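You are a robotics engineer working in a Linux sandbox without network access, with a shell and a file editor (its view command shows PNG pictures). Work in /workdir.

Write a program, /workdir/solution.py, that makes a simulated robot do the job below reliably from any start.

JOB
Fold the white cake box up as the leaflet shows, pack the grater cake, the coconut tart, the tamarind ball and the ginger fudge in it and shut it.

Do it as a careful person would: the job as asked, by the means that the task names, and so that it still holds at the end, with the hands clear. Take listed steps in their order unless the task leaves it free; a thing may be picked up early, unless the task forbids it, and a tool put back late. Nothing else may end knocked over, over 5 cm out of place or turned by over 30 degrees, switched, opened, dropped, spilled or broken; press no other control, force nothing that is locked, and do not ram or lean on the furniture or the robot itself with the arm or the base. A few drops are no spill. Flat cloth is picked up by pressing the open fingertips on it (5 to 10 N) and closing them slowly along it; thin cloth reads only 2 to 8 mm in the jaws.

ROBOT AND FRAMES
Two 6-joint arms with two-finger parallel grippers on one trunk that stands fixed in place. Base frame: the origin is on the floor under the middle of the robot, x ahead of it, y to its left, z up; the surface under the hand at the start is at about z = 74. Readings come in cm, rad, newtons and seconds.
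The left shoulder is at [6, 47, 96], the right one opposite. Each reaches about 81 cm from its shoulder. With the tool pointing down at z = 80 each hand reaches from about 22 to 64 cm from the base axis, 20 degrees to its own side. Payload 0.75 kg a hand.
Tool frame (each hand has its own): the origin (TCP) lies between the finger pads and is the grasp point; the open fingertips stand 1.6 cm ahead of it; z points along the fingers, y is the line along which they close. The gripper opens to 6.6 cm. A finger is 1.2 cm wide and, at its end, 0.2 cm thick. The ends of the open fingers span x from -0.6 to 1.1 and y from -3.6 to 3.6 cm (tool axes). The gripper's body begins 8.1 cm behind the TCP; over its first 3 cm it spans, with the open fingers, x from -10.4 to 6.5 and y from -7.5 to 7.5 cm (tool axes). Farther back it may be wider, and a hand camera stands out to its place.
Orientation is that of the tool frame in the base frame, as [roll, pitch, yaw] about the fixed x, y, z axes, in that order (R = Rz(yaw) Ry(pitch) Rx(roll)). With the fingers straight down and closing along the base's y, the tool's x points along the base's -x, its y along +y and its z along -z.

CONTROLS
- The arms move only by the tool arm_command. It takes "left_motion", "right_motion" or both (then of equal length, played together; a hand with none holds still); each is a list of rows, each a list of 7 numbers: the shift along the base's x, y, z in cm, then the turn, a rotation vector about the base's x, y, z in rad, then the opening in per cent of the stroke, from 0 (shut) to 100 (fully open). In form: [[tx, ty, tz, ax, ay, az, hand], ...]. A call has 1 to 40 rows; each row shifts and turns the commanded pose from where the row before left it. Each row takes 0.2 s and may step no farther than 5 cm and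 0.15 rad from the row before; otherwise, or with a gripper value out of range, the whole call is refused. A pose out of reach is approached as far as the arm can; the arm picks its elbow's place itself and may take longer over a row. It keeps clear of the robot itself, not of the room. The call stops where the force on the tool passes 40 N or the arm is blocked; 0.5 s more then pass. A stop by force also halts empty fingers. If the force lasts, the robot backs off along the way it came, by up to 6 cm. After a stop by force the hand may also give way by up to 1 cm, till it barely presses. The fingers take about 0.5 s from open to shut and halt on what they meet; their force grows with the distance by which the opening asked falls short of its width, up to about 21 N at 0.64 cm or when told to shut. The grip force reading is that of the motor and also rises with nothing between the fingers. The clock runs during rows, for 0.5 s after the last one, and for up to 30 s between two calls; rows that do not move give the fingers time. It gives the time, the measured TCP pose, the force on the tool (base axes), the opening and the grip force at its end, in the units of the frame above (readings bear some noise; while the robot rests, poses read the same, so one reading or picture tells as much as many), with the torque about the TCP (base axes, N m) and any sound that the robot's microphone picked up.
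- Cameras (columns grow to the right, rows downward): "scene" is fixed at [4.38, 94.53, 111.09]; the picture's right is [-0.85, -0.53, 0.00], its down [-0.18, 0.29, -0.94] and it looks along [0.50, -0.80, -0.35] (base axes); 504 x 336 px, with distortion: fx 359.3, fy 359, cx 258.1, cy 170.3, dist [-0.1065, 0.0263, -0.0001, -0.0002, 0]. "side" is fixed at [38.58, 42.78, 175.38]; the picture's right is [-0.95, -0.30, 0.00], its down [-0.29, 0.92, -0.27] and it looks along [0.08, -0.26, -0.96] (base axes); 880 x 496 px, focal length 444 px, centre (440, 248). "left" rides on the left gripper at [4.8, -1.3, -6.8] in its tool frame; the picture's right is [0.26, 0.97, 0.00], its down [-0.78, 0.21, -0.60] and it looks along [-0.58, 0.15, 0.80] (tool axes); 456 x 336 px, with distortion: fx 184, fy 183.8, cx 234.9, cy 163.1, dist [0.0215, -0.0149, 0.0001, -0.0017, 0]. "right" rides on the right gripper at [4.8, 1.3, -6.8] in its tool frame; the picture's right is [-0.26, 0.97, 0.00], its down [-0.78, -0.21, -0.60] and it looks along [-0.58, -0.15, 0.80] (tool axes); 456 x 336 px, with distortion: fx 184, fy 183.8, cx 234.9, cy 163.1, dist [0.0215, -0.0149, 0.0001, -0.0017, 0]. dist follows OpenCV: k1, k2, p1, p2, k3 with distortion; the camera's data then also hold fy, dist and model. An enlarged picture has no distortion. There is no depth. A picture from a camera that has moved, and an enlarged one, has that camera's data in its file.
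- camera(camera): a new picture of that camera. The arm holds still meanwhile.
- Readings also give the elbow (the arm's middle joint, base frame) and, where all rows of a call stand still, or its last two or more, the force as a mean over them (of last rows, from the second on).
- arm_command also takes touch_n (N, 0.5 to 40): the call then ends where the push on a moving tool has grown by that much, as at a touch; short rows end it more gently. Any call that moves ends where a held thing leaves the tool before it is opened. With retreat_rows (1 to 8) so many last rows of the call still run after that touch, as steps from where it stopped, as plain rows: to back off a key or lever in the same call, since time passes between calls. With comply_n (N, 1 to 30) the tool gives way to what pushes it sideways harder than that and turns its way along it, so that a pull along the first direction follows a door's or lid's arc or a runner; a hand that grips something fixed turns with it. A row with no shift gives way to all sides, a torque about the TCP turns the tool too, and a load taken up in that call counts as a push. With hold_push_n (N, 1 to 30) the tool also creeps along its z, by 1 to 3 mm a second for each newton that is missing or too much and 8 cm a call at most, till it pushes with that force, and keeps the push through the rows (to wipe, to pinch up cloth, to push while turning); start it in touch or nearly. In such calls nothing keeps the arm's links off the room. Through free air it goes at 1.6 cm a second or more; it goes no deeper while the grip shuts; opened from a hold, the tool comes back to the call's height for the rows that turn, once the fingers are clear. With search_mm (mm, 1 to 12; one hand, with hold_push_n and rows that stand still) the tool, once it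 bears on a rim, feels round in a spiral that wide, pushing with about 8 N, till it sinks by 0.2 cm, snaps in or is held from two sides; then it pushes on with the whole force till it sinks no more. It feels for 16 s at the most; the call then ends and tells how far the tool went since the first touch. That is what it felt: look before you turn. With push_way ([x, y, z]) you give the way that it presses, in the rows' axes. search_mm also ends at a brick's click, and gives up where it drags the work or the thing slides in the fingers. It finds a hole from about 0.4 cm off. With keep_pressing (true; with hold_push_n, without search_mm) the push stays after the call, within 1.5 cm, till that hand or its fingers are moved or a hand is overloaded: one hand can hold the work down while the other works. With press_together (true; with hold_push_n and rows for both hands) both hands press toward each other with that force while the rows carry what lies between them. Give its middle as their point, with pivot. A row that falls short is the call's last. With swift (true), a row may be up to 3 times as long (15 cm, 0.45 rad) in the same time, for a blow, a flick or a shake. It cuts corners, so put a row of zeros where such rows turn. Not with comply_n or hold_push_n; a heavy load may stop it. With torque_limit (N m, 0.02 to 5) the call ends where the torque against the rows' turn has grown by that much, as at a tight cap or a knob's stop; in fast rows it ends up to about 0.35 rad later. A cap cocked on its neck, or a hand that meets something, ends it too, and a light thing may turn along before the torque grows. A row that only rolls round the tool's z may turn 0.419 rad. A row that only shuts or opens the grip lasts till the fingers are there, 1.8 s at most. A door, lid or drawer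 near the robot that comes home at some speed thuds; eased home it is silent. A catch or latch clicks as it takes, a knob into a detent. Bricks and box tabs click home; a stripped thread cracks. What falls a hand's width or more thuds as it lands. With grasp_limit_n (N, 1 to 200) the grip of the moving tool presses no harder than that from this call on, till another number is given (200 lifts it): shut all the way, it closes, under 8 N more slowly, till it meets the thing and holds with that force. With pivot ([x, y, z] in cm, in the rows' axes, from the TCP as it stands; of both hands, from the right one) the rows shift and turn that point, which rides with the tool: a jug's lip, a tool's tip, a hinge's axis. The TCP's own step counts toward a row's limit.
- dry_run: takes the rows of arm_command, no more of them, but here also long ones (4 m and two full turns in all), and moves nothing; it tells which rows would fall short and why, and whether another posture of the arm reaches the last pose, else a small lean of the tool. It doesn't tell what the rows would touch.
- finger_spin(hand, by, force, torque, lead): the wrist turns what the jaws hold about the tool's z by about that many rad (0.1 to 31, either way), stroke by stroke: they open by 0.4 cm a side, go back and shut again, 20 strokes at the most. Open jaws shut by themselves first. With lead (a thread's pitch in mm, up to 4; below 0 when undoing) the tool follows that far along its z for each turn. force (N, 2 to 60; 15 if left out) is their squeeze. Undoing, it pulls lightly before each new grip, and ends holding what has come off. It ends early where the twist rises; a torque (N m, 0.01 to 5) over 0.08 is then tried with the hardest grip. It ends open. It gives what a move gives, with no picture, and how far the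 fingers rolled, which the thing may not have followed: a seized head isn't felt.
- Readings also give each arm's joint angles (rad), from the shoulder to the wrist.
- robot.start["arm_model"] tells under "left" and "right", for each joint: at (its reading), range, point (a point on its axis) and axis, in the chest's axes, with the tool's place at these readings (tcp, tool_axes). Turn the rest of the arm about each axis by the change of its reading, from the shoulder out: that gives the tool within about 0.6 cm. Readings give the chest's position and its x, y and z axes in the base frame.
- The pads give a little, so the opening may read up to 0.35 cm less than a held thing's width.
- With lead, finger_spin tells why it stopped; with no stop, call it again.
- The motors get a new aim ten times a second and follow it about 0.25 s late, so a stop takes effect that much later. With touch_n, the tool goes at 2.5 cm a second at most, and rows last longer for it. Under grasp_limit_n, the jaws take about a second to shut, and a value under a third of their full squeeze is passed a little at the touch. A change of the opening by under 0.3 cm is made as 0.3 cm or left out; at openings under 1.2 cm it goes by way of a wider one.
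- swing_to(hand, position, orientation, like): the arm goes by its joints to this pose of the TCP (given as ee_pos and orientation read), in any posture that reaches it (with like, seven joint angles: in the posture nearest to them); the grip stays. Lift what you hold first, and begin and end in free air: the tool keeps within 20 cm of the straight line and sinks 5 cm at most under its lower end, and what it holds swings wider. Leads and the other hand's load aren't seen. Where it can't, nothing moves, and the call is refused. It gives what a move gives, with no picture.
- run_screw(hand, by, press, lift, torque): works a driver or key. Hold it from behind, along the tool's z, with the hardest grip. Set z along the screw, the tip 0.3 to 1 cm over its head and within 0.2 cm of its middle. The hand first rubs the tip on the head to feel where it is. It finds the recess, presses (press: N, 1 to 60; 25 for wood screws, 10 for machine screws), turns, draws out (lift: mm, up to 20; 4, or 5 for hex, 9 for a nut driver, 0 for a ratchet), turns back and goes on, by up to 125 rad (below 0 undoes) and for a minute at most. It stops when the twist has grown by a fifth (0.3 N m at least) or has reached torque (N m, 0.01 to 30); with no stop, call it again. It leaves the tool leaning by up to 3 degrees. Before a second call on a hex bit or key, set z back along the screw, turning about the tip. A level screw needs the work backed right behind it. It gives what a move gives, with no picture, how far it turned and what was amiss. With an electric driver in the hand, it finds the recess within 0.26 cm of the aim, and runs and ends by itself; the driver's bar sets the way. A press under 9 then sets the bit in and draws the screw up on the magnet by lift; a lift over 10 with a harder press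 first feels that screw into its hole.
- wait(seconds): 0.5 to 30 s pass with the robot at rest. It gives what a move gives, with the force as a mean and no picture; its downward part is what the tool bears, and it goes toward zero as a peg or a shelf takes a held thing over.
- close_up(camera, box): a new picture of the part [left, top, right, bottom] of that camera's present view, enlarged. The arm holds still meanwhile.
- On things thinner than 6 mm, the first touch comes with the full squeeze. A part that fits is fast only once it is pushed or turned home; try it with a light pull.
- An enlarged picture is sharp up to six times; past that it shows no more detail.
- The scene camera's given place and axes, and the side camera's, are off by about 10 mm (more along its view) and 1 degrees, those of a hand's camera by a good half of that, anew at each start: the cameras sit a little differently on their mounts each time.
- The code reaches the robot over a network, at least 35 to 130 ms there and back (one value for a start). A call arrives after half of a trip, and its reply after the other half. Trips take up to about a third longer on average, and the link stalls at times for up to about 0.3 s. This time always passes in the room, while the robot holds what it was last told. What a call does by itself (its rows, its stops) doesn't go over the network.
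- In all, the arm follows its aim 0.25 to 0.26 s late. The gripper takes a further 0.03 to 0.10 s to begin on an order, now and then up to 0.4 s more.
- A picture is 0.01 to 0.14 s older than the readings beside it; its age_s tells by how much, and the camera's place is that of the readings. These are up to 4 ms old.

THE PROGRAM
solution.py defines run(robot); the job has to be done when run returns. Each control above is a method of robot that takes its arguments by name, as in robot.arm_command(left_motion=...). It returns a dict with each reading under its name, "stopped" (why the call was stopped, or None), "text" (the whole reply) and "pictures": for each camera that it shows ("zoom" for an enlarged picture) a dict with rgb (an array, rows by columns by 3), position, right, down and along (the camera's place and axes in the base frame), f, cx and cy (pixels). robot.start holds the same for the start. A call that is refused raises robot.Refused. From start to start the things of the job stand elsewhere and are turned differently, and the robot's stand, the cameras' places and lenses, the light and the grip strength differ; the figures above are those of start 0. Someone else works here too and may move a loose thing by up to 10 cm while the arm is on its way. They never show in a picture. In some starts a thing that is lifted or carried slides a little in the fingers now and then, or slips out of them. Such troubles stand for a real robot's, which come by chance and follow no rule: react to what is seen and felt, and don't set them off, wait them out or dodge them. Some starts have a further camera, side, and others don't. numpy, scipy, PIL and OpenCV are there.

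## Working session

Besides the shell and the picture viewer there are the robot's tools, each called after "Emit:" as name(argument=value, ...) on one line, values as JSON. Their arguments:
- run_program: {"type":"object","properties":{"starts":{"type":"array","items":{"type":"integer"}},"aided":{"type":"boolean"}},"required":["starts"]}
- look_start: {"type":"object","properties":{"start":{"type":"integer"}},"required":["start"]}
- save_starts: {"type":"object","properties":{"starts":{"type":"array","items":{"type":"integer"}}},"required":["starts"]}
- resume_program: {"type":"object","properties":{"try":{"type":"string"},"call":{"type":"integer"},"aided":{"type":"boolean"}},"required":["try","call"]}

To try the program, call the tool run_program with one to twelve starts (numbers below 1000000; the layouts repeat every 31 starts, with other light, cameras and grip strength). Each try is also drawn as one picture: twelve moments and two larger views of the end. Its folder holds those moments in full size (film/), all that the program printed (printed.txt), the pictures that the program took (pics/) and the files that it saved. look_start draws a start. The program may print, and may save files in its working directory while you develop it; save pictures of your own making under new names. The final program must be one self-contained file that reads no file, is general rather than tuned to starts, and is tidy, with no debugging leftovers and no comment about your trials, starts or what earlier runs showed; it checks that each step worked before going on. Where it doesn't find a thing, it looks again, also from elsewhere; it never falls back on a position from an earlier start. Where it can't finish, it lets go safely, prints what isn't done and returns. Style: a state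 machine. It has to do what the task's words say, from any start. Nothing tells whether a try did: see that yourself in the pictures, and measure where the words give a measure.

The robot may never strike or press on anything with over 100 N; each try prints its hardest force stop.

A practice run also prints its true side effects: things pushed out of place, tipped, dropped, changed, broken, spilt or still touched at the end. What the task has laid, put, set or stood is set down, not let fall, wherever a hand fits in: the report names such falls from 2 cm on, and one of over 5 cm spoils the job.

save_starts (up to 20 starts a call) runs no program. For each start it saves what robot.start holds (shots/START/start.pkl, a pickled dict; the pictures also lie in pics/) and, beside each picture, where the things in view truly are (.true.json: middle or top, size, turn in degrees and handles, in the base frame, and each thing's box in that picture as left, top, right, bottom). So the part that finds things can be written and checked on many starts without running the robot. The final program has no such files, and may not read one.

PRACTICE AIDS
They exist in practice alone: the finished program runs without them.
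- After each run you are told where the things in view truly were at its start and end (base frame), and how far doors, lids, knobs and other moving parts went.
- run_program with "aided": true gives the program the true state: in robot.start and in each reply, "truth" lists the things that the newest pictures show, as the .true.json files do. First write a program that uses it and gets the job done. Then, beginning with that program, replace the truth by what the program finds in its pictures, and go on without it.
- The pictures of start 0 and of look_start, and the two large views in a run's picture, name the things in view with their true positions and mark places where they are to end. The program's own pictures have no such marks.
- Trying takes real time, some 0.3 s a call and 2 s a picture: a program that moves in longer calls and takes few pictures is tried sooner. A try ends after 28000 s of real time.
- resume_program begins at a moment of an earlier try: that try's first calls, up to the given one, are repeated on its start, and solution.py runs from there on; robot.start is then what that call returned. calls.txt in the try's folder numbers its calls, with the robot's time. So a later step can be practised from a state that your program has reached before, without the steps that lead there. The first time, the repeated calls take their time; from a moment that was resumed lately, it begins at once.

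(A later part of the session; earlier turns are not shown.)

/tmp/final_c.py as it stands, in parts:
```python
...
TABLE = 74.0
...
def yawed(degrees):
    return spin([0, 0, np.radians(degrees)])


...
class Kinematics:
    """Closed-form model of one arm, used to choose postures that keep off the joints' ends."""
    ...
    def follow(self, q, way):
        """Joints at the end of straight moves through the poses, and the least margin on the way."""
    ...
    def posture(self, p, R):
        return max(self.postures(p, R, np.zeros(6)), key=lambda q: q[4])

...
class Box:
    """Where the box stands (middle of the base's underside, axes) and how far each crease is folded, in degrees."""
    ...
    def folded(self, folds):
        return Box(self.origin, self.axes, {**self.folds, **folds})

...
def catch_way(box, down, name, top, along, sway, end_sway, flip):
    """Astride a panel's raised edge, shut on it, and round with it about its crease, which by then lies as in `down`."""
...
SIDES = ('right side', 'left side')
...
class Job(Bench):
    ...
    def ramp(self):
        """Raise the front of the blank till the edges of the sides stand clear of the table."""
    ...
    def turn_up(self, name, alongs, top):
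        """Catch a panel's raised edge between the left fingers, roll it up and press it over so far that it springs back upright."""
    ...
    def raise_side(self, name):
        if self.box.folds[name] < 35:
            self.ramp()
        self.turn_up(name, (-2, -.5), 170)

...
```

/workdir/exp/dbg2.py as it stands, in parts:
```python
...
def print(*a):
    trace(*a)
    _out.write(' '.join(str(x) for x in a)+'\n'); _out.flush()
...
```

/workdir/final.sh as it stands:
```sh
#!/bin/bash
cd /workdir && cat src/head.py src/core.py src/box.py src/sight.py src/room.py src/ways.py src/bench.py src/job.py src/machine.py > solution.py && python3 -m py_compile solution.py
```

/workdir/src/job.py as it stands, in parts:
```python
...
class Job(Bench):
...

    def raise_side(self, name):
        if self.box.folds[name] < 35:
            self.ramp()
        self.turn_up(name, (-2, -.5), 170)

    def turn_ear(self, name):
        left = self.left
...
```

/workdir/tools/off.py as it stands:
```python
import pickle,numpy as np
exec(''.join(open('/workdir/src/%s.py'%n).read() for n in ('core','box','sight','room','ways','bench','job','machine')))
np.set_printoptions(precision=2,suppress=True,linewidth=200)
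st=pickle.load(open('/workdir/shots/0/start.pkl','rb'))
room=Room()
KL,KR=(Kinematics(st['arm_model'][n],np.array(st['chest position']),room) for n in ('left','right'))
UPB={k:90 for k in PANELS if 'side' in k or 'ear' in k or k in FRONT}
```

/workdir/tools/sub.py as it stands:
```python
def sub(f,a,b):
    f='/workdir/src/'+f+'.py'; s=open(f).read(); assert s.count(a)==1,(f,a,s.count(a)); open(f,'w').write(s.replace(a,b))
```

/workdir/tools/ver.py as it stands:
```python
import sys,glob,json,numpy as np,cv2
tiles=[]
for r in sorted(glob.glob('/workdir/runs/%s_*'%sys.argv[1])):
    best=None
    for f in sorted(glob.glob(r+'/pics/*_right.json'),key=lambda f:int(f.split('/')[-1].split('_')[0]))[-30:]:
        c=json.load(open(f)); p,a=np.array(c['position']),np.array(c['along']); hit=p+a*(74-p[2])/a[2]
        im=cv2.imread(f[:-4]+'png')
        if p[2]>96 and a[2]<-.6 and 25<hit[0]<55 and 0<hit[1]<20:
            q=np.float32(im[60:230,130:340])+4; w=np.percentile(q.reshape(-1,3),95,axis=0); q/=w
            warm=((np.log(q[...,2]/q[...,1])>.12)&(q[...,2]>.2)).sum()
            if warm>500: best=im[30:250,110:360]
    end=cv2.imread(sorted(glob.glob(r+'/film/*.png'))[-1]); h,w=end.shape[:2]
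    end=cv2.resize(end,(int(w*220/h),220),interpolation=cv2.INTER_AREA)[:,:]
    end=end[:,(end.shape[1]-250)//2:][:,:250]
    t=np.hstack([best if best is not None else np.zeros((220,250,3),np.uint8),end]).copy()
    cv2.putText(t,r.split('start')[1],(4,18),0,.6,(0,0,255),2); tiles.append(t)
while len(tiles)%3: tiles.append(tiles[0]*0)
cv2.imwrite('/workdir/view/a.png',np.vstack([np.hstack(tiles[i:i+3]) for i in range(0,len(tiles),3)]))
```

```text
truly, parts that move: white cake box back wall turns from 90 (shut) to 0 (open) degrees: -0 at the start, -2.7 to 90.5 on the way, 87.6 at the end; white cake box left back ear turns from 90 (shut) to 0 (open) degrees: 0 at the start, -12.4 to 156.4 on the way, 89.5 at the end; white cake box left side turns from 90 (shut) to 0 (open) degrees: 0 at the start, 0 to 142 on the way, 89.6 at the end; white cake box right back ear turns from 90 (shut) to 0 (open) degrees: 0 at the start, -25.8 to 158.3 on the way, 89.4 at the end; white cake box right side turns from 90 (shut) to 0 (open) degrees: 0 at the start, 0 to 147.1 on the way, 89.6 at the end; white cake box lid turns from 90 (shut) to 0 (open) degrees: 0 at the start, 0 to 94.7 on the way, 94.7 at the end; white cake box front wall turns from 90 (shut) to 0 (open) degrees: -0 at the start, -7.9 to 90.8 on the way, 89.4 at the end; white cake box left lid wing turns from 90 (shut) to 0 (open) degrees: 0 at the start, 0 to 170.1 on the way, 99.5 at the end
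raise_side left side: stopped in row 6 (left hand): the arm was blocked (hand on the other arm); the commanded pose is now the measured one
The box is folded, packed and shut.

start 2041: the program ran to its end; ended at 962 s after 662 calls; force stops 0; side effects: none; picture: runs/218_start2041/film.png
truly, at the start (base frame, cm): white cake box middle [37.9, 23.9, 74.1], turned -13.0 degrees; grater cake middle [54.6, -6.3, 75.5], turned -166.0 degrees; white cake box inside top [38.0, 24.0, 74.3], turned -13.0 degrees; coconut tart middle [46.8, -7.8, 75.4], turned -170.0 degrees; tamarind ball middle [56.2, -14.6, 75.7], turned -170.0 degrees; ginger fudge middle [48.3, -16.0, 75.4], turned -90.0 degrees; white cake box front wall middle [35.4, 13.0, 74.1], turned to -0.0 degrees (shut 90.0, open 0.0); white cake box wall top middle [34.7, 10.3, 74.1], turned to -0.0 degrees (shut 90.0, open 0.0); white cake box left front ear middle [25.0, 15.4, 74.1], turned to -0.0 degrees (shut 90.0, open 0.0); white cake box inner wall middle [34.1, 7.6, 74.1], turned to 0.0 degrees (shut 90.0, open 0.0); white cake box left side middle [27.6, 26.3, 74.1], turned to 0.0 degrees (shut 90.0, open 0.0); cooling tray middle [51.5, -11.2, 74.6], turned -170.0 degrees; white cake box right front ear middle [45.7, 10.5, 74.1], turned to -0.0 degrees (shut 90.0, open 0.0); white cake box right side middle [48.3, 21.4, 74.1], turned to 0.0 degrees (shut 90.0, open 0.0); white cake box back wall middle [40.5, 34.7, 74.1], turned to -0.0 degrees (shut 90.0, open 0.0); white cake box left back ear middle [30.2, 37.1, 74.1], turned to 0.0 degrees (shut 90.0, open 0.0)
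truly, at the end (base frame, cm): white cake box middle [35.7, 12.3, 74.1], turned -10.0 degrees; grater cake middle [39.1, 12.9, 75.4], turned -102.0 degrees; white cake box inside top [35.8, 12.5, 74.3], turned -10.0 degrees; coconut tart middle [32.1, 9.5, 75.3], turned -136.0 degrees; tamarind ball middle [38.3, 7.9, 75.6], turned -148.0 degrees; ginger fudge middle [33.3, 15.2, 75.3], turned -100.0 degrees; white cake box left back ear middle [31.9, 21.5, 76.6], turned to 89.4 degrees (shut 90.0, open 0.0); white cake box back wall middle [37.3, 20.9, 76.6], turned to 87.6 degrees (shut 90.0, open 0.0); white cake box wall top middle [34.2, 4.1, 79.1], turned to 84.7 degrees (shut 90.0, open 0.0); cooling tray middle [51.5, -11.2, 74.6], turned -170.0 degrees; white cake box right back ear middle [42.6, 19.5, 76.6], turned to 89.4 degrees (shut 90.0, open 0.0); white cake box right front ear middle [39.4, 3.2, 76.6], turned to 89.6 degrees (shut 90.0, open 0.0); white cake box front wall middle [34.2, 3.8, 76.6], turned to 89.4 degrees (shut 90.0, open 0.0); white cake box inner wall middle [34.3, 4.5, 76.7], turned to 94.4 degrees (shut 90.0, open 0.0); white cake box lid flap middle [34.4, 4.9, 76.4], turned to 85.0 degrees (shut 90.0, open 0.0); white cake box lid middle [35.9, 13.0, 78.7], turned to 94.7 degrees (shut 90.0, open 0.0)
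truly, parts that move: white cake box front wall turns from 90 (shut) to 0 (open) degrees: -0 at the start, -5.5 to 91.4 on the way, 89.4 at the end; white cake box wall top turns from 90 (shut) to 0 (open) degrees: -0 at the start, -7.8 to 98.2 on the way, 84.7 at the end; white cake box left front ear turns from 90 (shut) to 0 (open) degrees: -0 at the start, -27.8 to 159.5 on the way, 89.6 at the end; white cake box inner wall turns from 90 (shut) to 0 (open) degrees: 0 at the start, -13.5 to 102.2 on the way, 94.4 at the end; white cake box left side turns from 90 (shut) to 0 (open) degrees: 0 at the start, 0 to 148 on the way, 89.7 at the end; white cake box right front ear turns from 90 (shut) to 0 (open) degrees: -0 at the start, -25.7 to 157.5 on the way, 89.6 at the end; white cake box right side turns from 90 (shut) to 0 (open) degrees: 0 at the start, 0 to 147.1 on the way, 89.6 at the end; white cake box back wall turns from 90 (shut) to 0 (open) degrees: -0 at the start, -2.8 to 90.5 on the way, 87.6 at the end
pack tamarind ball: the tamarind ball is not in the hand
The box is folded, packed and shut.

start 2043: the program ran to its end; ended at 1008 s after 675 calls; force stops 0; side effects: none; picture: runs/218_start2043/film.png
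truly, at the start (base frame, cm): white cake box middle [45.6, 29.1, 74.1], turned -19.0 degrees; grater cake middle [45.0, -1.0, 75.5], turned -108.0 degrees; white cake box inside top [45.7, 29.2, 74.3], turned -19.0 degrees; coconut tart middle [42.0, -8.5, 75.4], turned -112.0 degrees; tamarind ball middle [52.8, -4.2, 75.7], turned -112.0 degrees; ginger fudge middle [49.8, -11.6, 75.4], turned -32.0 degrees; cooling tray middle [47.4, -6.3, 74.6], turned -112.0 degrees; white cake box inner wall middle [40.2, 13.3, 74.1], turned to 0.0 degrees (shut 90.0, open 0.0); white cake box left front ear middle [31.9, 21.9, 74.1], turned to -0.0 degrees (shut 90.0, open 0.0); white cake box wall top middle [41.1, 15.9, 74.1], turned to -0.0 degrees (shut 90.0, open 0.0); white cake box front wall middle [42.0, 18.5, 74.1], turned to -0.0 degrees (shut 90.0, open 0.0); white cake box left side middle [35.6, 32.5, 74.1], turned to 0.0 degrees (shut 90.0, open 0.0); white cake box right front ear middle [52.0, 15.0, 74.1], turned to -0.0 degrees (shut 90.0, open 0.0); white cake box left back ear middle [39.2, 43.0, 74.1], turned to 0.0 degrees (shut 90.0, open 0.0); white cake box right side middle [55.7, 25.6, 74.1], turned to 0.0 degrees (shut 90.0, open 0.0); white cake box back wall middle [49.2, 39.6, 74.1], turned to -0.0 degrees (shut 90.0, open 0.0)
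truly, at the end (base frame, cm): white cake box middle [39.5, 17.8, 74.1], turned -12.0 degrees; white cake box inside top [39.5, 17.9, 74.3], turned -12.0 degrees; white cake box left back ear middle [35.9, 27.0, 76.6], turned to 89.5 degrees (shut 90.0, open 0.0); white cake box back wall middle [41.3, 26.3, 76.6], turned to 87.6 degrees (shut 90.0, open 0.0); white cake box lid middle [39.6, 18.4, 78.7], turned to 94.7 degrees (shut 90.0, open 0.0); white cake box left lid wing middle [32.4, 19.7, 76.8], turned to 101.8 degrees (shut 90.0, open 0.0); white cake box left side middle [31.5, 19.4, 76.6], turned to 89.6 degrees (shut 90.0, open 0.0); cooling tray middle [47.4, -6.6, 74.6], turned -113.0 degrees; white cake box right lid wing middle [46.7, 16.7, 76.8], turned to 101.8 degrees (shut 90.0, open 0.0); white cake box right side middle [47.5, 16.1, 76.6], turned to 89.6 degrees (shut 90.0, open 0.0); white cake box wall top middle [37.8, 9.6, 79.1], turned to 89.4 degrees (shut 90.0, open 0.0); white cake box left front ear middle [32.7, 10.7, 76.6], turned to 89.6 degrees (shut 90.0, open 0.0); white cake box lid flap middle [38.0, 10.4, 76.4], turned to 85.0 degrees (shut 90.0, open 0.0); white cake box inner wall middle [37.9, 10.0, 76.6], turned to 89.8 degrees (shut 90.0, open 0.0); white cake box front wall middle [37.7, 9.3, 76.6], turned to 89.4 degrees (shut 90.0, open 0.0); cracked valve middle [37.0, -58.0, 75.0], turned -90.0 degrees
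truly, parts that move: white cake box inner wall turns from 90 (shut) to 0 (open) degrees: 0 at the start, -10.4 to 101 on the way, 89.8 at the end; white cake box left front ear turns from 90 (shut) to 0 (open) degrees: -0 at the start, -29.8 to 158.1 on the way, 89.6 at the end; white cake box wall top turns from 90 (shut) to 0 (open) degrees: -0 at the start, -6.7 to 97.3 on the way, 89.4 at the end; white cake box front wall turns from 90 (shut) to 0 (open) degrees: -0 at the start, -5.1 to 91.2 on the way, 89.4 at the end; white cake box left side turns from 90 (shut) to 0 (open) degrees: 0 at the start, 0 to 148.7 on the way, 89.6 at the end; white cake box right front ear turns from 90 (shut) to 0 (open) degrees: -0 at the start, -27.8 to 155.8 on the way, 89.6 at the end; white cake box left back ear turns from 90 (shut) to 0 (open) degrees: 0 at the start, -30.4 to 156.7 on the way, 89.5 at the end; white cake box right side turns from 90 (shut) to 0 (open) degrees: 0 at the start, 0 to 148 on the way, 89.6 at the end
The box is folded, packed and shut.

start 2045: the program ran to its end; ended at 1056 s after 691 calls; force stops 0; side effects: none; picture: runs/218_start2045/film.png
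truly, at the start (base frame, cm): white cake box middle [40.9, 25.5, 74.1], turned -13.0 degrees; grater cake middle [49.4, -16.1, 75.5], turned 69.0 degrees; white cake box inside top [40.9, 25.7, 74.3], turned -13.0 degrees; coconut tart middle [52.8, -8.9, 75.4], turned 65.0 degrees; tamarind ball middle [41.8, -12.5, 75.7], turned 65.0 degrees; ginger fudge middle [45.2, -5.3, 75.4], turned 145.0 degrees; white cake box back wall middle [43.3, 36.4, 74.1], turned to -0.0 degrees (shut 90.0, open 0.0); white cake box right side middle [51.2, 23.2, 74.1], turned to 0.0 degrees (shut 90.0, open 0.0); white cake box right back ear middle [53.6, 34.0, 74.1], turned to 0.0 degrees (shut 90.0, open 0.0); white cake box left side middle [30.5, 27.8, 74.1], turned to 0.0 degrees (shut 90.0, open 0.0); white cake box front wall middle [38.5, 14.7, 74.1], turned to -0.0 degrees (shut 90.0, open 0.0); white cake box left back ear middle [32.9, 38.6, 74.1], turned to 0.0 degrees (shut 90.0, open 0.0); white cake box right front ear middle [48.8, 12.3, 74.1], turned to -0.0 degrees (shut 90.0, open 0.0); white cake box wall top middle [37.8, 12.0, 74.1], turned to -0.0 degrees (shut 90.0, open 0.0); white cake box lid middle [45.6, 46.7, 74.1], turned to 0.0 degrees (shut 90.0, open 0.0); white cake box right lid wing middle [55.0, 45.0, 74.1], turned to 0.0 degrees (shut 90.0, open 0.0)
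truly, at the end (base frame, cm): white cake box middle [36.4, 14.0, 74.1], turned -14.0 degrees; white cake box inside top [36.4, 14.2, 74.3], turned -14.0 degrees; cooling tray middle [45.9, -10.1, 74.6], turned 65.0 degrees; white cake box back wall middle [38.5, 22.5, 76.6], turned to 87.6 degrees (shut 90.0, open 0.0); white cake box lid middle [36.6, 14.7, 78.7], turned to 94.7 degrees (shut 90.0, open 0.0); white cake box left lid wing middle [29.4, 16.2, 76.8], turned to 101.9 degrees (shut 90.0, open 0.0); white cake box wall top middle [34.4, 5.9, 79.1], turned to 89.0 degrees (shut 90.0, open 0.0); white cake box left side middle [28.5, 15.9, 76.6], turned to 90.0 degrees (shut 90.0, open 0.0); white cake box front wall middle [34.4, 5.6, 76.6], turned to 89.4 degrees (shut 90.0, open 0.0); white cake box inner wall middle [34.5, 6.3, 76.6], turned to 90.1 degrees (shut 90.0, open 0.0); white cake box lid flap middle [34.6, 6.7, 76.4], turned to 85.0 degrees (shut 90.0, open 0.0); white cake box right lid wing middle [43.6, 12.7, 76.8], turned to 102.1 degrees (shut 90.0, open 0.0); white cake box right side middle [44.3, 12.1, 76.6], turned to 91.4 degrees (shut 90.0, open 0.0); leaflet middle [74.6, 34.9, 87.3], turned -95.0 degrees
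truly, parts that move: white cake box back wall turns from 90 (shut) to 0 (open) degrees: -0 at the start, -2.7 to 90.5 on the way, 87.6 at the end; white cake box right side turns from 90 (shut) to 0 (open) degrees: 0 at the start, 0 to 160.3 on the way, 91.4 at the end; white cake box right back ear turns from 90 (shut) to 0 (open) degrees: 0 at the start, -70.3 to 161.3 on the way, 89.5 at the end; white cake box left side turns from 90 (shut) to 0 (open) degrees: 0 at the start, 0 to 148.9 on the way, 90 at the end; white cake box front wall turns from 90 (shut) to 0 (open) degrees: -0 at the start, -2.5 to 91.1 on the way, 89.4 at the end; white cake box left back ear turns from 90 (shut) to 0 (open) degrees: 0 at the start, -30.9 to 156.1 on the way, 89.4 at the end; white cake box right front ear turns from 90 (shut) to 0 (open) degrees: -0 at the start, -70 to 162 on the way, 89.6 at the end; white cake box wall top turns from 90 (shut) to 0 (open) degrees: -0 at the start, -6.7 to 98 on the way, 89 at the end
The box is folded, packed and shut.
```

```bash
cd /workdir && python3 tools/ver.py 218 && grep -l "other arm" runs/*/printed.txt runs/*/out.txt 2>/dev/null | head -20; ls runs/218_start2039/pics/*.png | xargs -n1 basename | sort -n | sed -n 60,125p | tr '\n' ' '
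```

```text
runs/218_start2039/printed.txt
runs/043_start0/out.txt
runs/045_start0/out.txt
runs/075_start0/out.txt
runs/102_start0/out.txt
runs/111_start0/out.txt
runs/111_start9/out.txt
runs/151_start0/out.txt
runs/171_start23/out.txt
runs/209_start129/out.txt
145_right.png 152_zoom.png 153_zoom.png 154_left.png 155_right.png 157_zoom.png 158_zoom.png 159_left.png 160_right.png 163_zoom.png 164_zoom.png 165_left.png 166_right.png 184_zoom.png 185_zoom.png 186_left.png 187_right.png 189_zoom.png 190_zoom.png 191_left.png 192_right.png 195_zoom.png 196_zoom.png 197_left.png 198_right.png 208_zoom.png 209_zoom.png 210_left.png 212_zoom.png 213_zoom.png 214_left.png 215_right.png 232_zoom.png 233_zoom.png 234_left.png 235_right.png 237_zoom.png 238_zoom.png 239_left.png 240_right.png 251_zoom.png 252_zoom.png 253_left.png 254_right.png 256_zoom.png 257_zoom.png 258_left.png 259_right.png 269_zoom.png 270_zoom.png 271_left.png 272_right.png 274_zoom.png 275_zoom.png 276_left.png 277_right.png 286_zoom.png 287_zoom.png 288_left.png 289_right.png 292_zoom.png 293_zoom.png 294_left.png 298_zoom.png 299_zoom.png 300_left.png 
```

View /workdir/view/a.png

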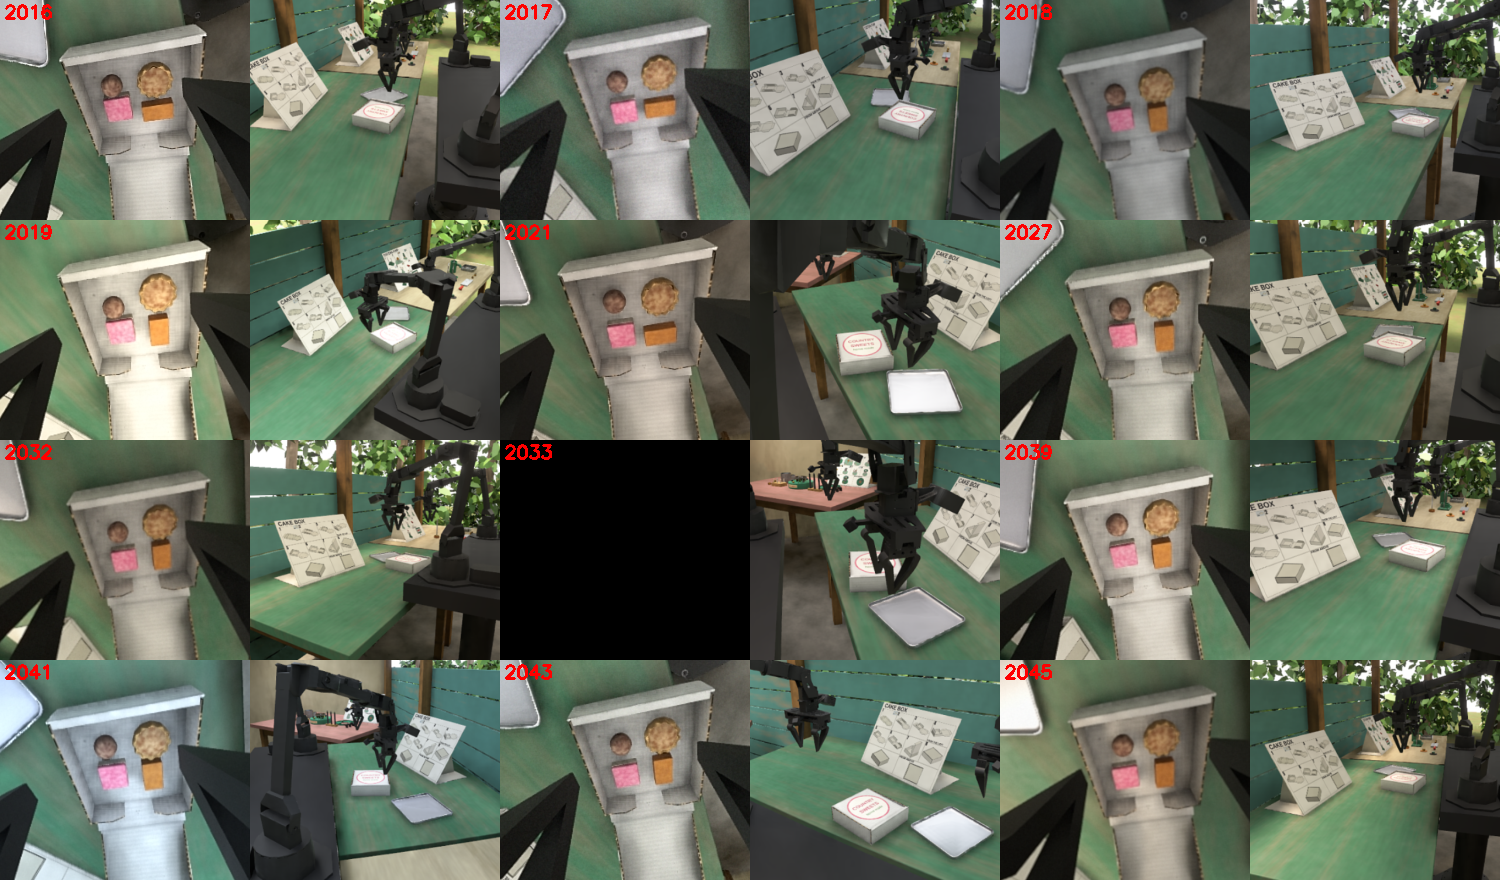

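```bash
cd /workdir && grep -B4 "other arm" runs/209_start129/out.txt runs/171_start23/out.txt | cut -c1-170; python3 - <<'E'
import glob,cv2,numpy as np
def tile(f,l):
    im=cv2.resize(cv2.imread(f),(250,184)); cv2.putText(im,l,(2,14),0,.5,(0,0,255),1); return im
num=lambda f:int(f.split('/')[-1].split('_')[0])
t=[]
fs=[f for f in sorted(glob.glob('runs/218_start2033/pics/*.png'),key=num) if 'right' in f or 'left' in f]
t+=[tile(f,'2033 '+f.split('/')[-1]) for f in fs[-16:-10]]
t+=[tile('runs/218_start2039/pics/%s.png'%n,'2039 '+n) for n in '195_zoom 196_zoom 197_left 208_zoom 209_zoom 210_left'.split()]
fs=[f for f in sorted(glob.glob('runs/218_start2041/pics/*.png'),key=num) if 'right' in f or 'left' in f]
t+=[tile(f,'2041 '+f.split('/')[-1]) for f in fs[-30:-18]]
cv2.imwrite('view/b.png',np.vstack([np.hstack(t[i:i+6]) for i in range(0,24,6)]))
E
sed -n 160,182p runs/218_start2039/calls.txt | tr '\n' ';'
```

```text
runs/209_start129/out.txt-   61 0.95 0.1s (47.6 22.0 115) d[-0.1 -0.4 -0.1] -0
runs/209_start129/out.txt-      l [-13, 20, 1] m0.26
runs/209_start129/out.txt-   71 0.96 0.2s (49.8 13.3 91) d[-0.2 -0.5 -0.1] -0
runs/209_start129/out.txt-71 place_blank t99
runs/209_start129/out.txt:  ! 72 left  n: row 11 (row 11: the arm would meet the other arm; short by 1.9 cm and 0.052 rad)
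runs/209_start129/out.txt-   75 0.96 0.2s (49.8 13.3 91) d[-0.2 -0.5 -0.1] -0
runs/209_start129/out.txt:  ! 76 left  n: row 1 (row 1: the arm would meet the other arm; short by 1.2 cm and 0.035 rad)
runs/209_start129/out.txt:  ! 77 left  n: row 1 (row 1: the arm would meet the other arm; short by 1.2 cm and 0.035 rad)
runs/209_start129/out.txt:  ! 78 left  n: row 1 (row 1: the arm would meet the other arm; short by 1.2 cm and 0.035 rad)
runs/209_start129/out.txt-place_blank: the left hand did not get to its pose
runs/209_start129/out.txt:  ! 79 left  n: row 4 (row 4: the arm would meet the other arm; short by 3.0 cm and 0.035 rad)
--
runs/171_start23/out.txt-  ! 560 right an: row 1 (row 1: joint 2 at its end (1 is at the shoulder); short by 1.8 cm and 0.0 rad)
runs/171_start23/out.txt-   565 0.85 0.7s (37.0 25.6 -23) d[ 0.1 -0.2  0.1] -0
runs/171_start23/out.txt-   570 0.87 0.3s (37.0 25.6 -23) d[ 0.1 -0.2  0.1] -0
runs/171_start23/out.txt-      l [3, -10, 0] m0.26
runs/171_start23/out.txt:carry: stopped in row 12 (left hand): the force on the tool passed its limit at 46 N (the readings are from after the stop) (hand on the other ar
runs/171_start23/out.txt-  ! 577 right an: row 3 (row 3: the arm is stretched; short by 2.2 cm and 0.0 rad)
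runs/171_start23/out.txt-   580 0.83 0.6s (37.4 19.9 -19) d[ 0.1 -0.2  0.1] 0
runs/171_start23/out.txt-580 carry t885
runs/171_start23/out.txt-  ! 581 right an: row 1 (row 1: the arm is stretched; short by 0.3 cm and 0.017 rad)
runs/171_start23/out.txt:carry: stopped in row 19 (left hand): the force on the tool passed its limit at 40 N (the readings are from after the stop) (hand on the other ar
160 219.9 s camera;161 220.0 s camera;162 224.9 s arm_command;163 224.9 s close_up;164 225.0 s close_up;165 225.2 s camera;166 225.2 s camera;167 229.1 s arm_command;168 229.2 s close_up;169 229.2 s close_up;170 229.4 s camera;171 229.5 s camera;172 230.6 s arm_command;173 231.8 s arm_command;174 232.7 s arm_command;175 235.7 s arm_command;176 238.3 s arm_command;177 240.5 s arm_command;178 242.6 s arm_command;179 247.2 s arm_command;180 247.3 s close_up;181 247.3 s close_up;182 247.5 s camera;
```

View /workdir/view/b.png

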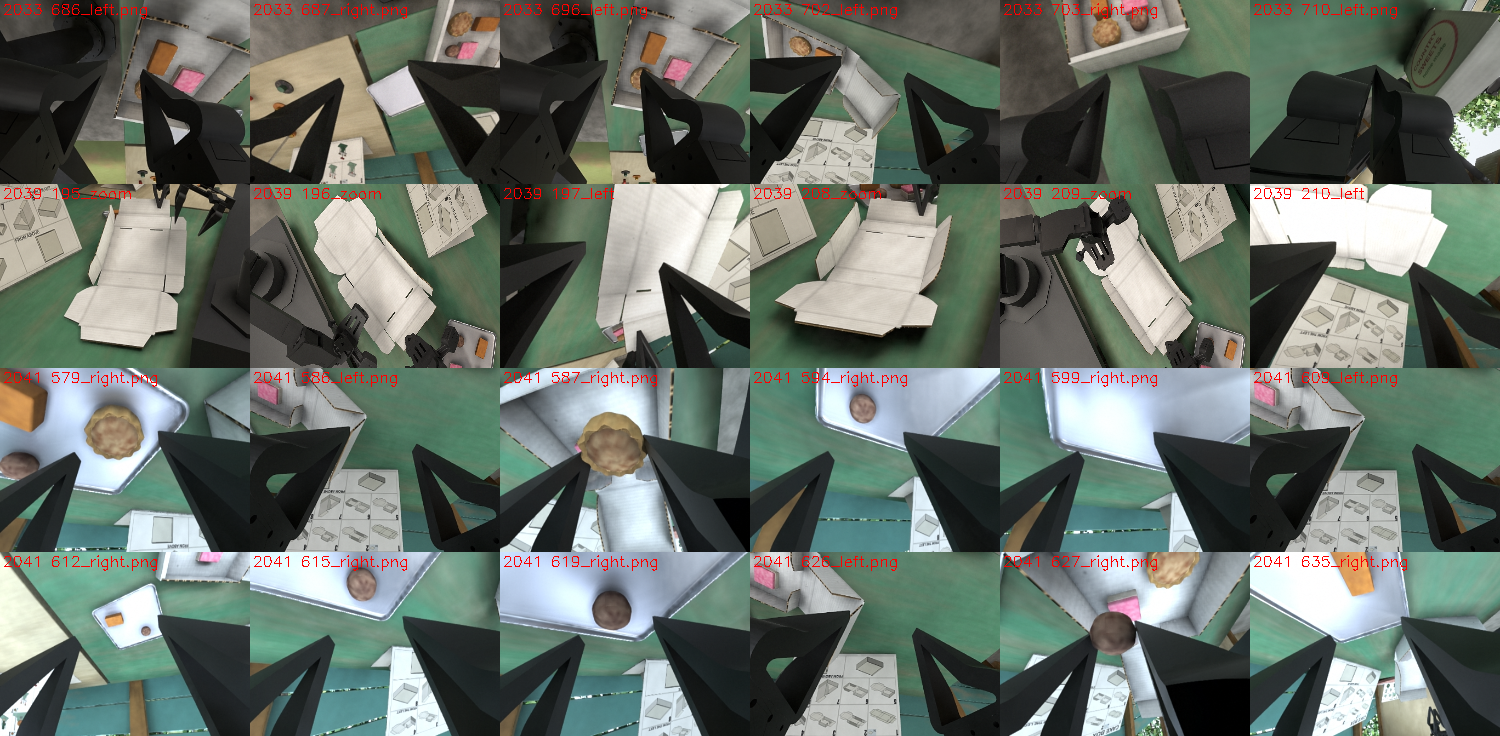

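```bash
cd /workdir && python3 - <<'E'
import glob
r='runs/218_start2039'
num=lambda f:int(f.split('/')[-1].split('_')[0])
fs=[f.split('/')[-1] for f in sorted(glob.glob(r+'/pics/*.png'),key=num) if num(f)>0]; k=0
for l in open(r+'/calls.txt'):
    p=''
    if 'camera' in l or 'close_up' in l: p=fs[k]; k+=1
    if 194<=num(fs[min(k,len(fs)-1)])<=209: print(l.strip(),p,end='; ')
E
sed -n '/^class Section/,/^def catch_way/p' src/ways.py; grep -n "SWAYS =" -A6 src/ways.py; sed -n '/def clearance/,/^    def /p' src/room.py
```

```text
166 225.2 s camera 192_right.png; 167 229.1 s arm_command ; 168 229.2 s close_up 195_zoom.png; 169 229.2 s close_up 196_zoom.png; 170 229.4 s camera 197_left.png; 171 229.5 s camera 198_right.png; 172 230.6 s arm_command ; 173 231.8 s arm_command ; 174 232.7 s arm_command ; 175 235.7 s arm_command ; 176 238.3 s arm_command ; 177 240.5 s arm_command ; 178 242.6 s arm_command ; 179 247.2 s arm_command ; 180 247.3 s close_up 208_zoom.png; class Section:
    """Hand poses in a cut across a crease. A point is (out from the crease, up); a lean tips the hand outward,
    a sway tips it along the crease, and a flip rolls it half round."""

    def __init__(self, point, axes, sway=0, flip=False):
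        self.point, self.axes, self.sway, self.flip = point, axes, sway, flip

    def place(self, point):
        return self.point + self.axes @ [-point[0], 0, point[1]]

    def at(self, point, lean=0, opening=0, finger=OUTER, rows=1):
        """The pose that puts one fingertip, or the middle between both, at a point."""
        (c, s), (cos, sin) = polar(lean), polar(self.sway)
        across = self.axes @ [c, 0, s]
        R = frame(self.axes @ [cos * s, sin, -cos * c], across) @ (FLIP if self.flip else np.eye(3))
        return self.place(point) + finger * across * opening / 2 - TIP * R[:, 2], R, opening, rows

    def pinch(self, angle, radius, opening=0, rows=1, height=CARD / 2):
        """The pose of fingers astride a panel folded by an angle, their tips at a radius from the crease."""
        return self.at(polar(angle, radius) + [0, height], 90 - angle, opening, MIDDLE, rows)

    def local(self, place):
        return ((place - self.point) @ self.axes)[::2] * [-1, 1]

    def where(self, hand, finger=OUTER):
        across = hand.R[:, 1] * np.sign(hand.R[:, 1] @ self.axes[:, 0])
        return self.local(hand.tip - finger * across * hand.width / 2)


def above(pose, height):
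    return (pose[0] + height * UP, *pose[1:3])


def stay(rows):
    return None, None, None, rows


def swayed(sways=SWAYS, cost=.003):
    return {(sway, flip): abs(sway) * cost for sway in sways for flip in (False, True)}


def pointing(spot, heading, lean, flip, opening=0.):
    """Both fingertips level at a spot, the fingers pointing down and toward a heading."""
    return Section(spot, yawed(heading - 90), lean, flip).at((0, 0), 0, opening, MIDDLE)


def press_way(spot, heading, lean, flip):
    pose = pointing(spot, heading, lean, flip)
    return [above(pose, 7), above(pose, 1.2), pose]


def slide_way(spot, goal, *variant):
    pose = pointing(spot, *variant)
    return [above(pose, 8), above(pose, 1), pointing(goal, *variant)]


def lid_way(box, sway, flip):
    """Up to the far edge of the flat lid with the open fingers, and round with that edge."""
    cut, length = Section(*box.crease('lid'), sway, flip), DEPTH['lid'] + DEPTH['lid flap']
    return [cut.at(point, 20, STROKE) for point in ((length + 1, 7), (length + .8, .3), polar(58, length))]


def front_way(box, sway, flip):
    """Under the raised front edge of the blank, and shut on it."""
    edge = box.at(-4, -18.87, CARD / 2, 'inner wall')
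    cut, height = Section(np.r_[edge[:2], TABLE], yawed(box.yaw + 90), sway, flip), edge[2] - TABLE
    z = max(.7, height - 2.6)
    out = .5 - (height - z) * np.tan(np.radians(40))
    return [cut.at((out + 2.5, z + 4), 40, STROKE), cut.at((out + 2.5, z), 40, STROKE), cut.at((out, z), 40, STROKE),
            cut.at((out - .4, z + 1), 40, 0, rows=8), cut.at((out, z + 10), 40, 0)]


def catch_way(box, down, name, top, along, sway, end_sway, flip):
9:SWAYS = (0, -10, 10, -20, 20, -30, 30)
10-
11-
12-class Section:
13-    """Hand poses in a cut across a crease. A point is (out from the crease, up); a lean tips the hand outward,
14-    a sway tips it along the crease, and a flip rolls it half round."""
15-
    def clearance(self, points):
        stand = np.maximum(points[:, 0] - 19, points[:, 2] - 86).min()
        return min((points[:, 2].min() - TABLE) / 3, stand / 8, self.off_leaflet(points) / 8)


def find_tray(views, near, yaw, radius, turn):
    corners = np.array([[-.5, -.5, 1], [.5, -.5, 1], [.5, .5, 1], [-.5, .5, 1]]) * TRAY
    return find_sheet(views, np.r_[near[:2], TABLE], yaw, corners, radius, turn)


def ring(*levels):
    angles = np.linspace(0, 2 * np.pi, 16, endpoint=False)
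    return np.array([[r * np.cos(a), r * np.sin(a), z] for r, z in levels for a in angles])


def block(x, y, z):
    return np.array([[a * x / 2, b * y / 2, c * z] for a in (-1, 1) for b in (-1, 1) for c in (0, 1)])


# name: (corners of its solid, log of red over green and of green over blue)
SWEETS = {'coconut tart': (ring((2.1, 0), (2.55, 1.3), (1.5, 2.1)), (.23, .3)),
          'grater cake': (block(4.2, 4.2, 2.2), (.45, -.17)),
          'ginger fudge': (block(5, 3, 2), (.39, .55)),
          'tamarind ball': (ring((.9, 0), (1.5, .6), (1.65, 1.3), (1.4, 2), (.6, 2.6)), (.23, .13))}


def patches(mask):
    """The connected parts of a mask without its specks and threads, largest first."""
    count, parts, sizes, _ = cv2.connectedComponentsWithStats(cv2.morphologyEx(np.uint8(mask), cv2.MORPH_OPEN, np.ones((4, 4))))
    return [parts == k for k in sorted(range(1, count), key=lambda k: -sizes[k, cv2.CC_STAT_AREA])]


def cuts(mask, warmth):
    """A patch whole, and cut by colour into each two sweets that might touch in it."""
    yield [mask]
    smooth = cv2.blur(warmth, (3, 3))
    for a, b in combinations([np.array(colour) for _, colour in SWEETS.values()], 2):
        side = (smooth - (a + b) / 2) @ (a - b) > 0
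        halves = patches(mask & side)[:1] + patches(mask & ~side)[:1]
        if len(halves) == 2:
            yield halves


def match_sweet(view, mask, warmth, floor):
    """Which sweet a patch is, by its colour and shape: (fit from 0 to 1, name, place, yaw)."""
    colour, middle = np.median(warmth[mask], axis=0), np.argwhere(mask).mean(0)[::-1]
    place, fits = view.on_plane([middle], floor + 1.1)[0] - 1.1 * UP, [(0, None, None, 0)]
    for name, (solid, tint) in SWEETS.items():
        unlike = max(0, np.linalg.norm(colour - tint) - .1) * 2
        for yaw in range(0, 180 * (unlike < .3), 4 if len(solid) == 8 else 180):
            for _ in range(3):
                hull = cv2.convexHull(np.float32(view.project(solid @ yawed(yaw).T + place)))
                m = cv2.moments(hull)
                seen, drawn = view.on_plane([middle, np.array([m['m10'], m['m01']]) / (m['m00'] + 1e-9)], floor + 1.1)
                place = place + seen - drawn
            drawn = cv2.fillConvexPoly(np.zeros(mask.shape, np.uint8), np.int32(hull * 8), 1, shift=3) > 0
            fits.append(((drawn & mask).sum() / (drawn | mask).sum() - unlike, name, place, yaw))
    return max(fits, key=lambda fit: fit[0])


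def find_sweets(view, room, floor):
    """The sweets that a picture shows well, standing at the height of a floor: name -> (place, yaw)."""
    warmth = view.colour[..., :2] - view.colour[..., 1:]
    warm = np.uint8((warmth[..., 0] > .1) & (view.colour[..., 0] > -2.1))
    fits = []
    for mask in patches(cv2.morphologyEx(warm, cv2.MORPH_CLOSE, np.ones((2, 2)))):
        place = view.on_plane([np.argwhere(mask).mean(0)[::-1]], floor + 1.1)[0]
        if room.inside(place) > 0 and np.linalg.norm(place - view.eye) < 48 and mask.mean() < .1:
            readings = ([match_sweet(view, part, warmth, floor) for part in parts] for parts in cuts(mask, warmth))
            whole = next(readings)
            fits += whole if whole[0][0] > .75 else max([whole, *readings], key=lambda parts: np.mean([part[0] for part in parts]))
    return {name: (place, yaw) for fit, name, place, yaw in sorted(fits, key=lambda fit: fit[0]) if fit > .55}
```

```bash
cd /workdir && cat > solution.py <<'E'
def run(robot):
    s=robot.start
    for k in s:
        if k.startswith(('left','right')): print(k,s[k])
    robot.close_up(camera='side',box=[330,200,630,420]); robot.camera(camera='scene'); robot.camera(camera='left'); robot.camera(camera='right'); robot.camera(camera='side')
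E
```

```text
(no output)
```

Emit:
resume_program(try="218_start2039", call=178)

```text
start 2039: the program ran to its end; ended at 243 s after 5 calls; force stops 0; side effects: sweet box inner is still touched; picture: runs/219_start2039/film.png
truly, at the start (base frame, cm): white cake box middle [40.3, 26.7, 74.1], turned -22.0 degrees; grater cake middle [46.6, -5.3, 75.5], turned -45.0 degrees; white cake box inside top [40.4, 26.9, 74.3], turned -22.0 degrees; coconut tart middle [51.8, -11.3, 75.4], turned -49.0 degrees; tamarind ball middle [52.9, 0.2, 75.7], turned -49.0 degrees; ginger fudge middle [58.2, -5.8, 75.4], turned 31.0 degrees; white cake box back wall middle [44.5, 37.0, 74.1], turned to -0.0 degrees (shut 90.0, open 0.0); white cake box left back ear middle [34.7, 41.0, 74.1], turned to 0.0 degrees (shut 90.0, open 0.0); white cake box left side middle [30.5, 30.7, 74.1], turned to 0.0 degrees (shut 90.0, open 0.0); white cake box right back ear middle [54.3, 33.0, 74.1], turned to 0.0 degrees (shut 90.0, open 0.0); white cake box right side middle [50.2, 22.7, 74.1], turned to 0.0 degrees (shut 90.0, open 0.0); white cake box lid middle [48.5, 46.8, 74.1], turned to 0.0 degrees (shut 90.0, open 0.0); white cake box front wall middle [36.1, 16.4, 74.1], turned to -0.0 degrees (shut 90.0, open 0.0); white cake box left lid wing middle [39.8, 50.8, 74.1], turned to 0.0 degrees (shut 90.0, open 0.0); white cake box right lid wing middle [57.5, 43.5, 74.1], turned to 0.0 degrees (shut 90.0, open 0.0); white cake box wall top middle [35.1, 13.8, 74.1], turned to -0.0 degrees (shut 90.0, open 0.0)
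truly, at the end (base frame, cm): white cake box middle [41.4, 20.4, 74.2], turned 11.0 degrees; grater cake middle [46.2, -10.2, 75.5], turned -44.0 degrees; white cake box inside top [41.3, 20.6, 74.3], turned 11.0 degrees; coconut tart middle [51.6, -16.2, 75.4], turned -48.0 degrees; tamarind ball middle [52.5, -4.6, 75.7], turned -48.0 degrees; ginger fudge middle [57.8, -10.6, 75.4], turned 32.0 degrees; white cake box inner wall middle [44.3, 4.8, 76.0], turned to 41.3 degrees (shut 90.0, open 0.0); white cake box wall top middle [43.9, 6.7, 74.2], turned to 5.9 degrees (shut 90.0, open 0.0); white cake box front wall middle [43.4, 9.5, 74.1], turned to 0.0 degrees (shut 90.0, open 0.0); white cake box left front ear middle [33.7, 7.6, 75.9], turned to -1.1 degrees (shut 90.0, open 0.0); white cake box left side middle [31.7, 18.6, 76.0], turned to 47.8 degrees (shut 90.0, open 0.0); white cake box right front ear middle [52.5, 11.1, 76.4], turned to -10.7 degrees (shut 90.0, open 0.0); white cake box left back ear middle [29.7, 29.5, 76.0], turned to 1.0 degrees (shut 90.0, open 0.0); white cake box right side middle [49.9, 22.0, 76.6], turned to 77.7 degrees (shut 90.0, open 0.0); cooling tray middle [52.0, -10.5, 74.6], turned -48.0 degrees; white cake box back wall middle [39.3, 31.4, 74.2], turned to -0.3 degrees (shut 90.0, open 0.0)
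truly, parts that move: white cake box back wall turns from 90 (shut) to 0 (open) degrees: -0 at the start, -2.7 to 3.8 on the way, -0.3 at the end; white cake box left back ear turns from 90 (shut) to 0 (open) degrees: 0 at the start, 0 to 1.3 on the way, 1 at the end; white cake box left side turns from 90 (shut) to 0 (open) degrees: 0 at the start, 0 to 93.9 on the way, 47.8 at the end; white cake box right back ear turns from 90 (shut) to 0 (open) degrees: 0 at the start, -25.8 to 1.2 on the way, -10.7 at the end; white cake box right side turns from 90 (shut) to 0 (open) degrees: 0 at the start, 0 to 147.1 on the way, 77.7 at the end; white cake box lid turns from 90 (shut) to 0 (open) degrees: 0 at the start, 0 to 55.1 on the way, 15.8 at the end; white cake box front wall turns from 90 (shut) to 0 (open) degrees: -0 at the start, -7.9 to 8.1 on the way, 0 at the end; white cake box left lid wing turns from 90 (shut) to 0 (open) degrees: 0 at the start, 0 to 0.5 on the way, 0.5 at the end
left_ee_pos [34.66, 15.34, 83.8]
left_orientation [-2.544, -0.197, 1.395]
left_ft_force [-12.7, 10.2, 2.2]
left_wrist_torque [-0.22, -0.4, -0.19]
left_width 3.01
left_grasp_force 0.1
left_joint angles [0.754, 0.831, 0.0, 1.145, 0.176, 1.766, -0.953]
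left_elbow [25.11, 29.08, 111.79]
right_ee_pos [40.45, 3.08, 76.79]
right_orientation [2.43, -0.082, 3.134]
right_ft_force [1.3, -1.4, 1.3]
right_wrist_torque [0.43, -0.06, 0.19]
right_width 0.4
right_grasp_force 33.1
right_joint angles [0.805, 0.908, 0.0, 1.304, 0.958, 0.649, 0.133]
right_elbow [24.9, -27.3, 109.8]
left joints allow a turn about the tool's z of [2.094, -3.84]
```

```bash
cd /workdir && cp /tmp/final_c.py solution.py; python3 - <<'E'
import glob,cv2,numpy as np
fs=sorted(glob.glob('runs/219*/pics/*.png')); print(fs)
ims=[cv2.imread(f) for f in fs if 'side' not in f]; ims=[cv2.resize(i,(int(i.shape[1]*290/i.shape[0]),290)) for i in ims]
cv2.imwrite('view/b.png',np.hstack(ims))
E
```

```text
['runs/219_start2039/pics/209_zoom.png', 'runs/219_start2039/pics/210_scene.png', 'runs/219_start2039/pics/211_left.png', 'runs/219_start2039/pics/212_right.png', 'runs/219_start2039/pics/213_side.png']
```

View /workdir/view/b.png

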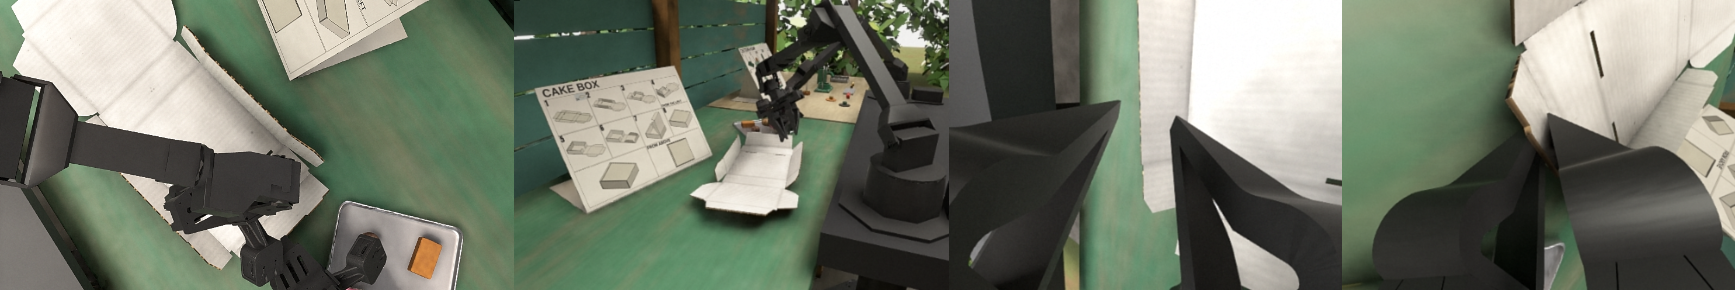

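```bash
cd /workdir && cat > tools/gap.py <<'E'
exec(open('/workdir/tools/off.py').read())
import glob,re
from scipy.spatial.distance import cdist
E=lambda a:Rotation.from_euler('xyz',a).as_matrix()
H=Kinematics.HULL
def gap(a,b): 
    d=cdist(a[0]+H@a[1].T,b[0]+H@b[1].T); return round(d.min(),1),np.unravel_index(d.argmin(),d.shape)
L=np.array([34.66,15.34,83.8]),E([-2.544,-.197,1.395]); R=np.array([40.45,3.08,76.79]),E([2.43,-.082,3.134])
print('contact',gap(L,R), L[1][:,0],R[1][:,0])
box=Box([41.4,20.4,TABLE],yawed(11))
for name in SIDES:
  for along in (-2,-.5):
    for flip in (False,True):
        row=[]
        for sway in (-20,-10,0,10,20,30):
            w=catch_way(box.folded({name:10}),box,name,170,along,sway,sway,flip)
            row.append('%5.1f(%5.2f)'%(min(gap(p[:2],R)[0] for p in w[4:]),KL.follow(KL.posture(*w[0][:2]),w)[1]))
        print(name,along,int(flip),*row)
c=Counter()
for f in glob.glob('/workdir/runs/2[01]*/out.txt'):
    t=open(f).read()
    for m in re.finditer(r'raise_side (\w+) side t\d+\n(?:  .*\n)*? +l (\[.*?\])',t): c[m[1],m[2]]+=1
print(sorted(c.items()))
E
python3 tools/gap.py
```

```text
contact (np.float64(2.6), (np.int64(4), np.int64(0))) [0.17 0.97 0.2 ] [-1.    0.01  0.08]
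right side -2 0   8.7(-1.99)   8.8(-1.37)   9.4(-0.91)  10.6(-1.23)  12.0(-5.37)  13.6(-0.39)
right side -2 1   7.0(-1.99)   6.0(-1.37)   6.3(-0.70)   6.8(-0.03)   8.4(-3.06)  10.5(-1.35)
right side -0.5 0   9.8(-1.67)  10.0(-1.07)  10.7(-0.96)  12.0(-1.29)  13.5(-0.05)  15.1(-0.34)
right side -0.5 1   7.4(-1.68)   6.8(-1.08)   7.4(-0.42)   8.2( 0.09)   9.8(-0.05)  12.0(-1.32)
left side -2 0   8.3( 0.00)   6.1( 0.02)   4.4( 0.06)   3.8( 0.07)   3.1(-0.06)   2.3(-0.29)
left side -2 1  11.3(-1.36)   9.8(-1.18)   8.4(-1.08)   7.4(-1.02)   6.2(-0.99)   5.2(-0.96)
left side -0.5 0   9.8(-0.03)   7.6(-0.01)   5.9( 0.03)   5.0( 0.07)   4.1( 0.01)   3.1(-0.14)
left side -0.5 1  12.8(-0.31)  11.2(-1.21)   9.8(-1.12)   8.8(-1.06)   7.6(-1.03)   6.6(-1.02)
[(('left', '[-2, 0, 0, 0]'), 8), (('left', '[-2, 10, 0, 0]'), 3), (('left', '[-2, 10, 10, 0]'), 1), (('left', '[0, 10, 0, 0]'), 3), (('right', '[-2, 0, 0, 1]'), 2), (('right', '[-2, 10, 10, 1]'), 2), (('right', '[-2, 20, 0, 1]'), 6), (('right', '[0, 10, 0, 1]'), 3), (('right', '[0, 10, 10, 1]'), 1), (('right', '[0, 20, 0, 1]'), 2)]
```

```bash
cd /workdir && cat > /tmp/ed.py <<'E'
exec(open('/workdir/tools/sub.py').read())
sub('job','''    def raise_side(self, name):
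        if self.box.folds[name] < 35:
            self.ramp()
        self.turn_up(name, (-2, -.5), 170)
''','''    def raise_side(self, name):
        """The left side is taken farther back, as the gripper's body then points toward the hand that holds the front."""
        if self.box.folds[name] < 35:
            self.ramp()
        self.turn_up(name, (-2, -.5) if name == 'right side' else (0, 1.5), 170)
''')
E
python3 /tmp/ed.py && ./final.sh && cp solution.py /tmp/final_d.py && python3 -c "
print([(s,s%31) for s in (3007,3009,3012,3016,3017,3020,3023,3027,3030,3031,3034,3036)])"
```

```text
[(3007, 0), (3009, 2), (3012, 5), (3016, 9), (3017, 10), (3020, 13), (3023, 16), (3027, 20), (3030, 23), (3031, 24), (3034, 27), (3036, 29)]
```

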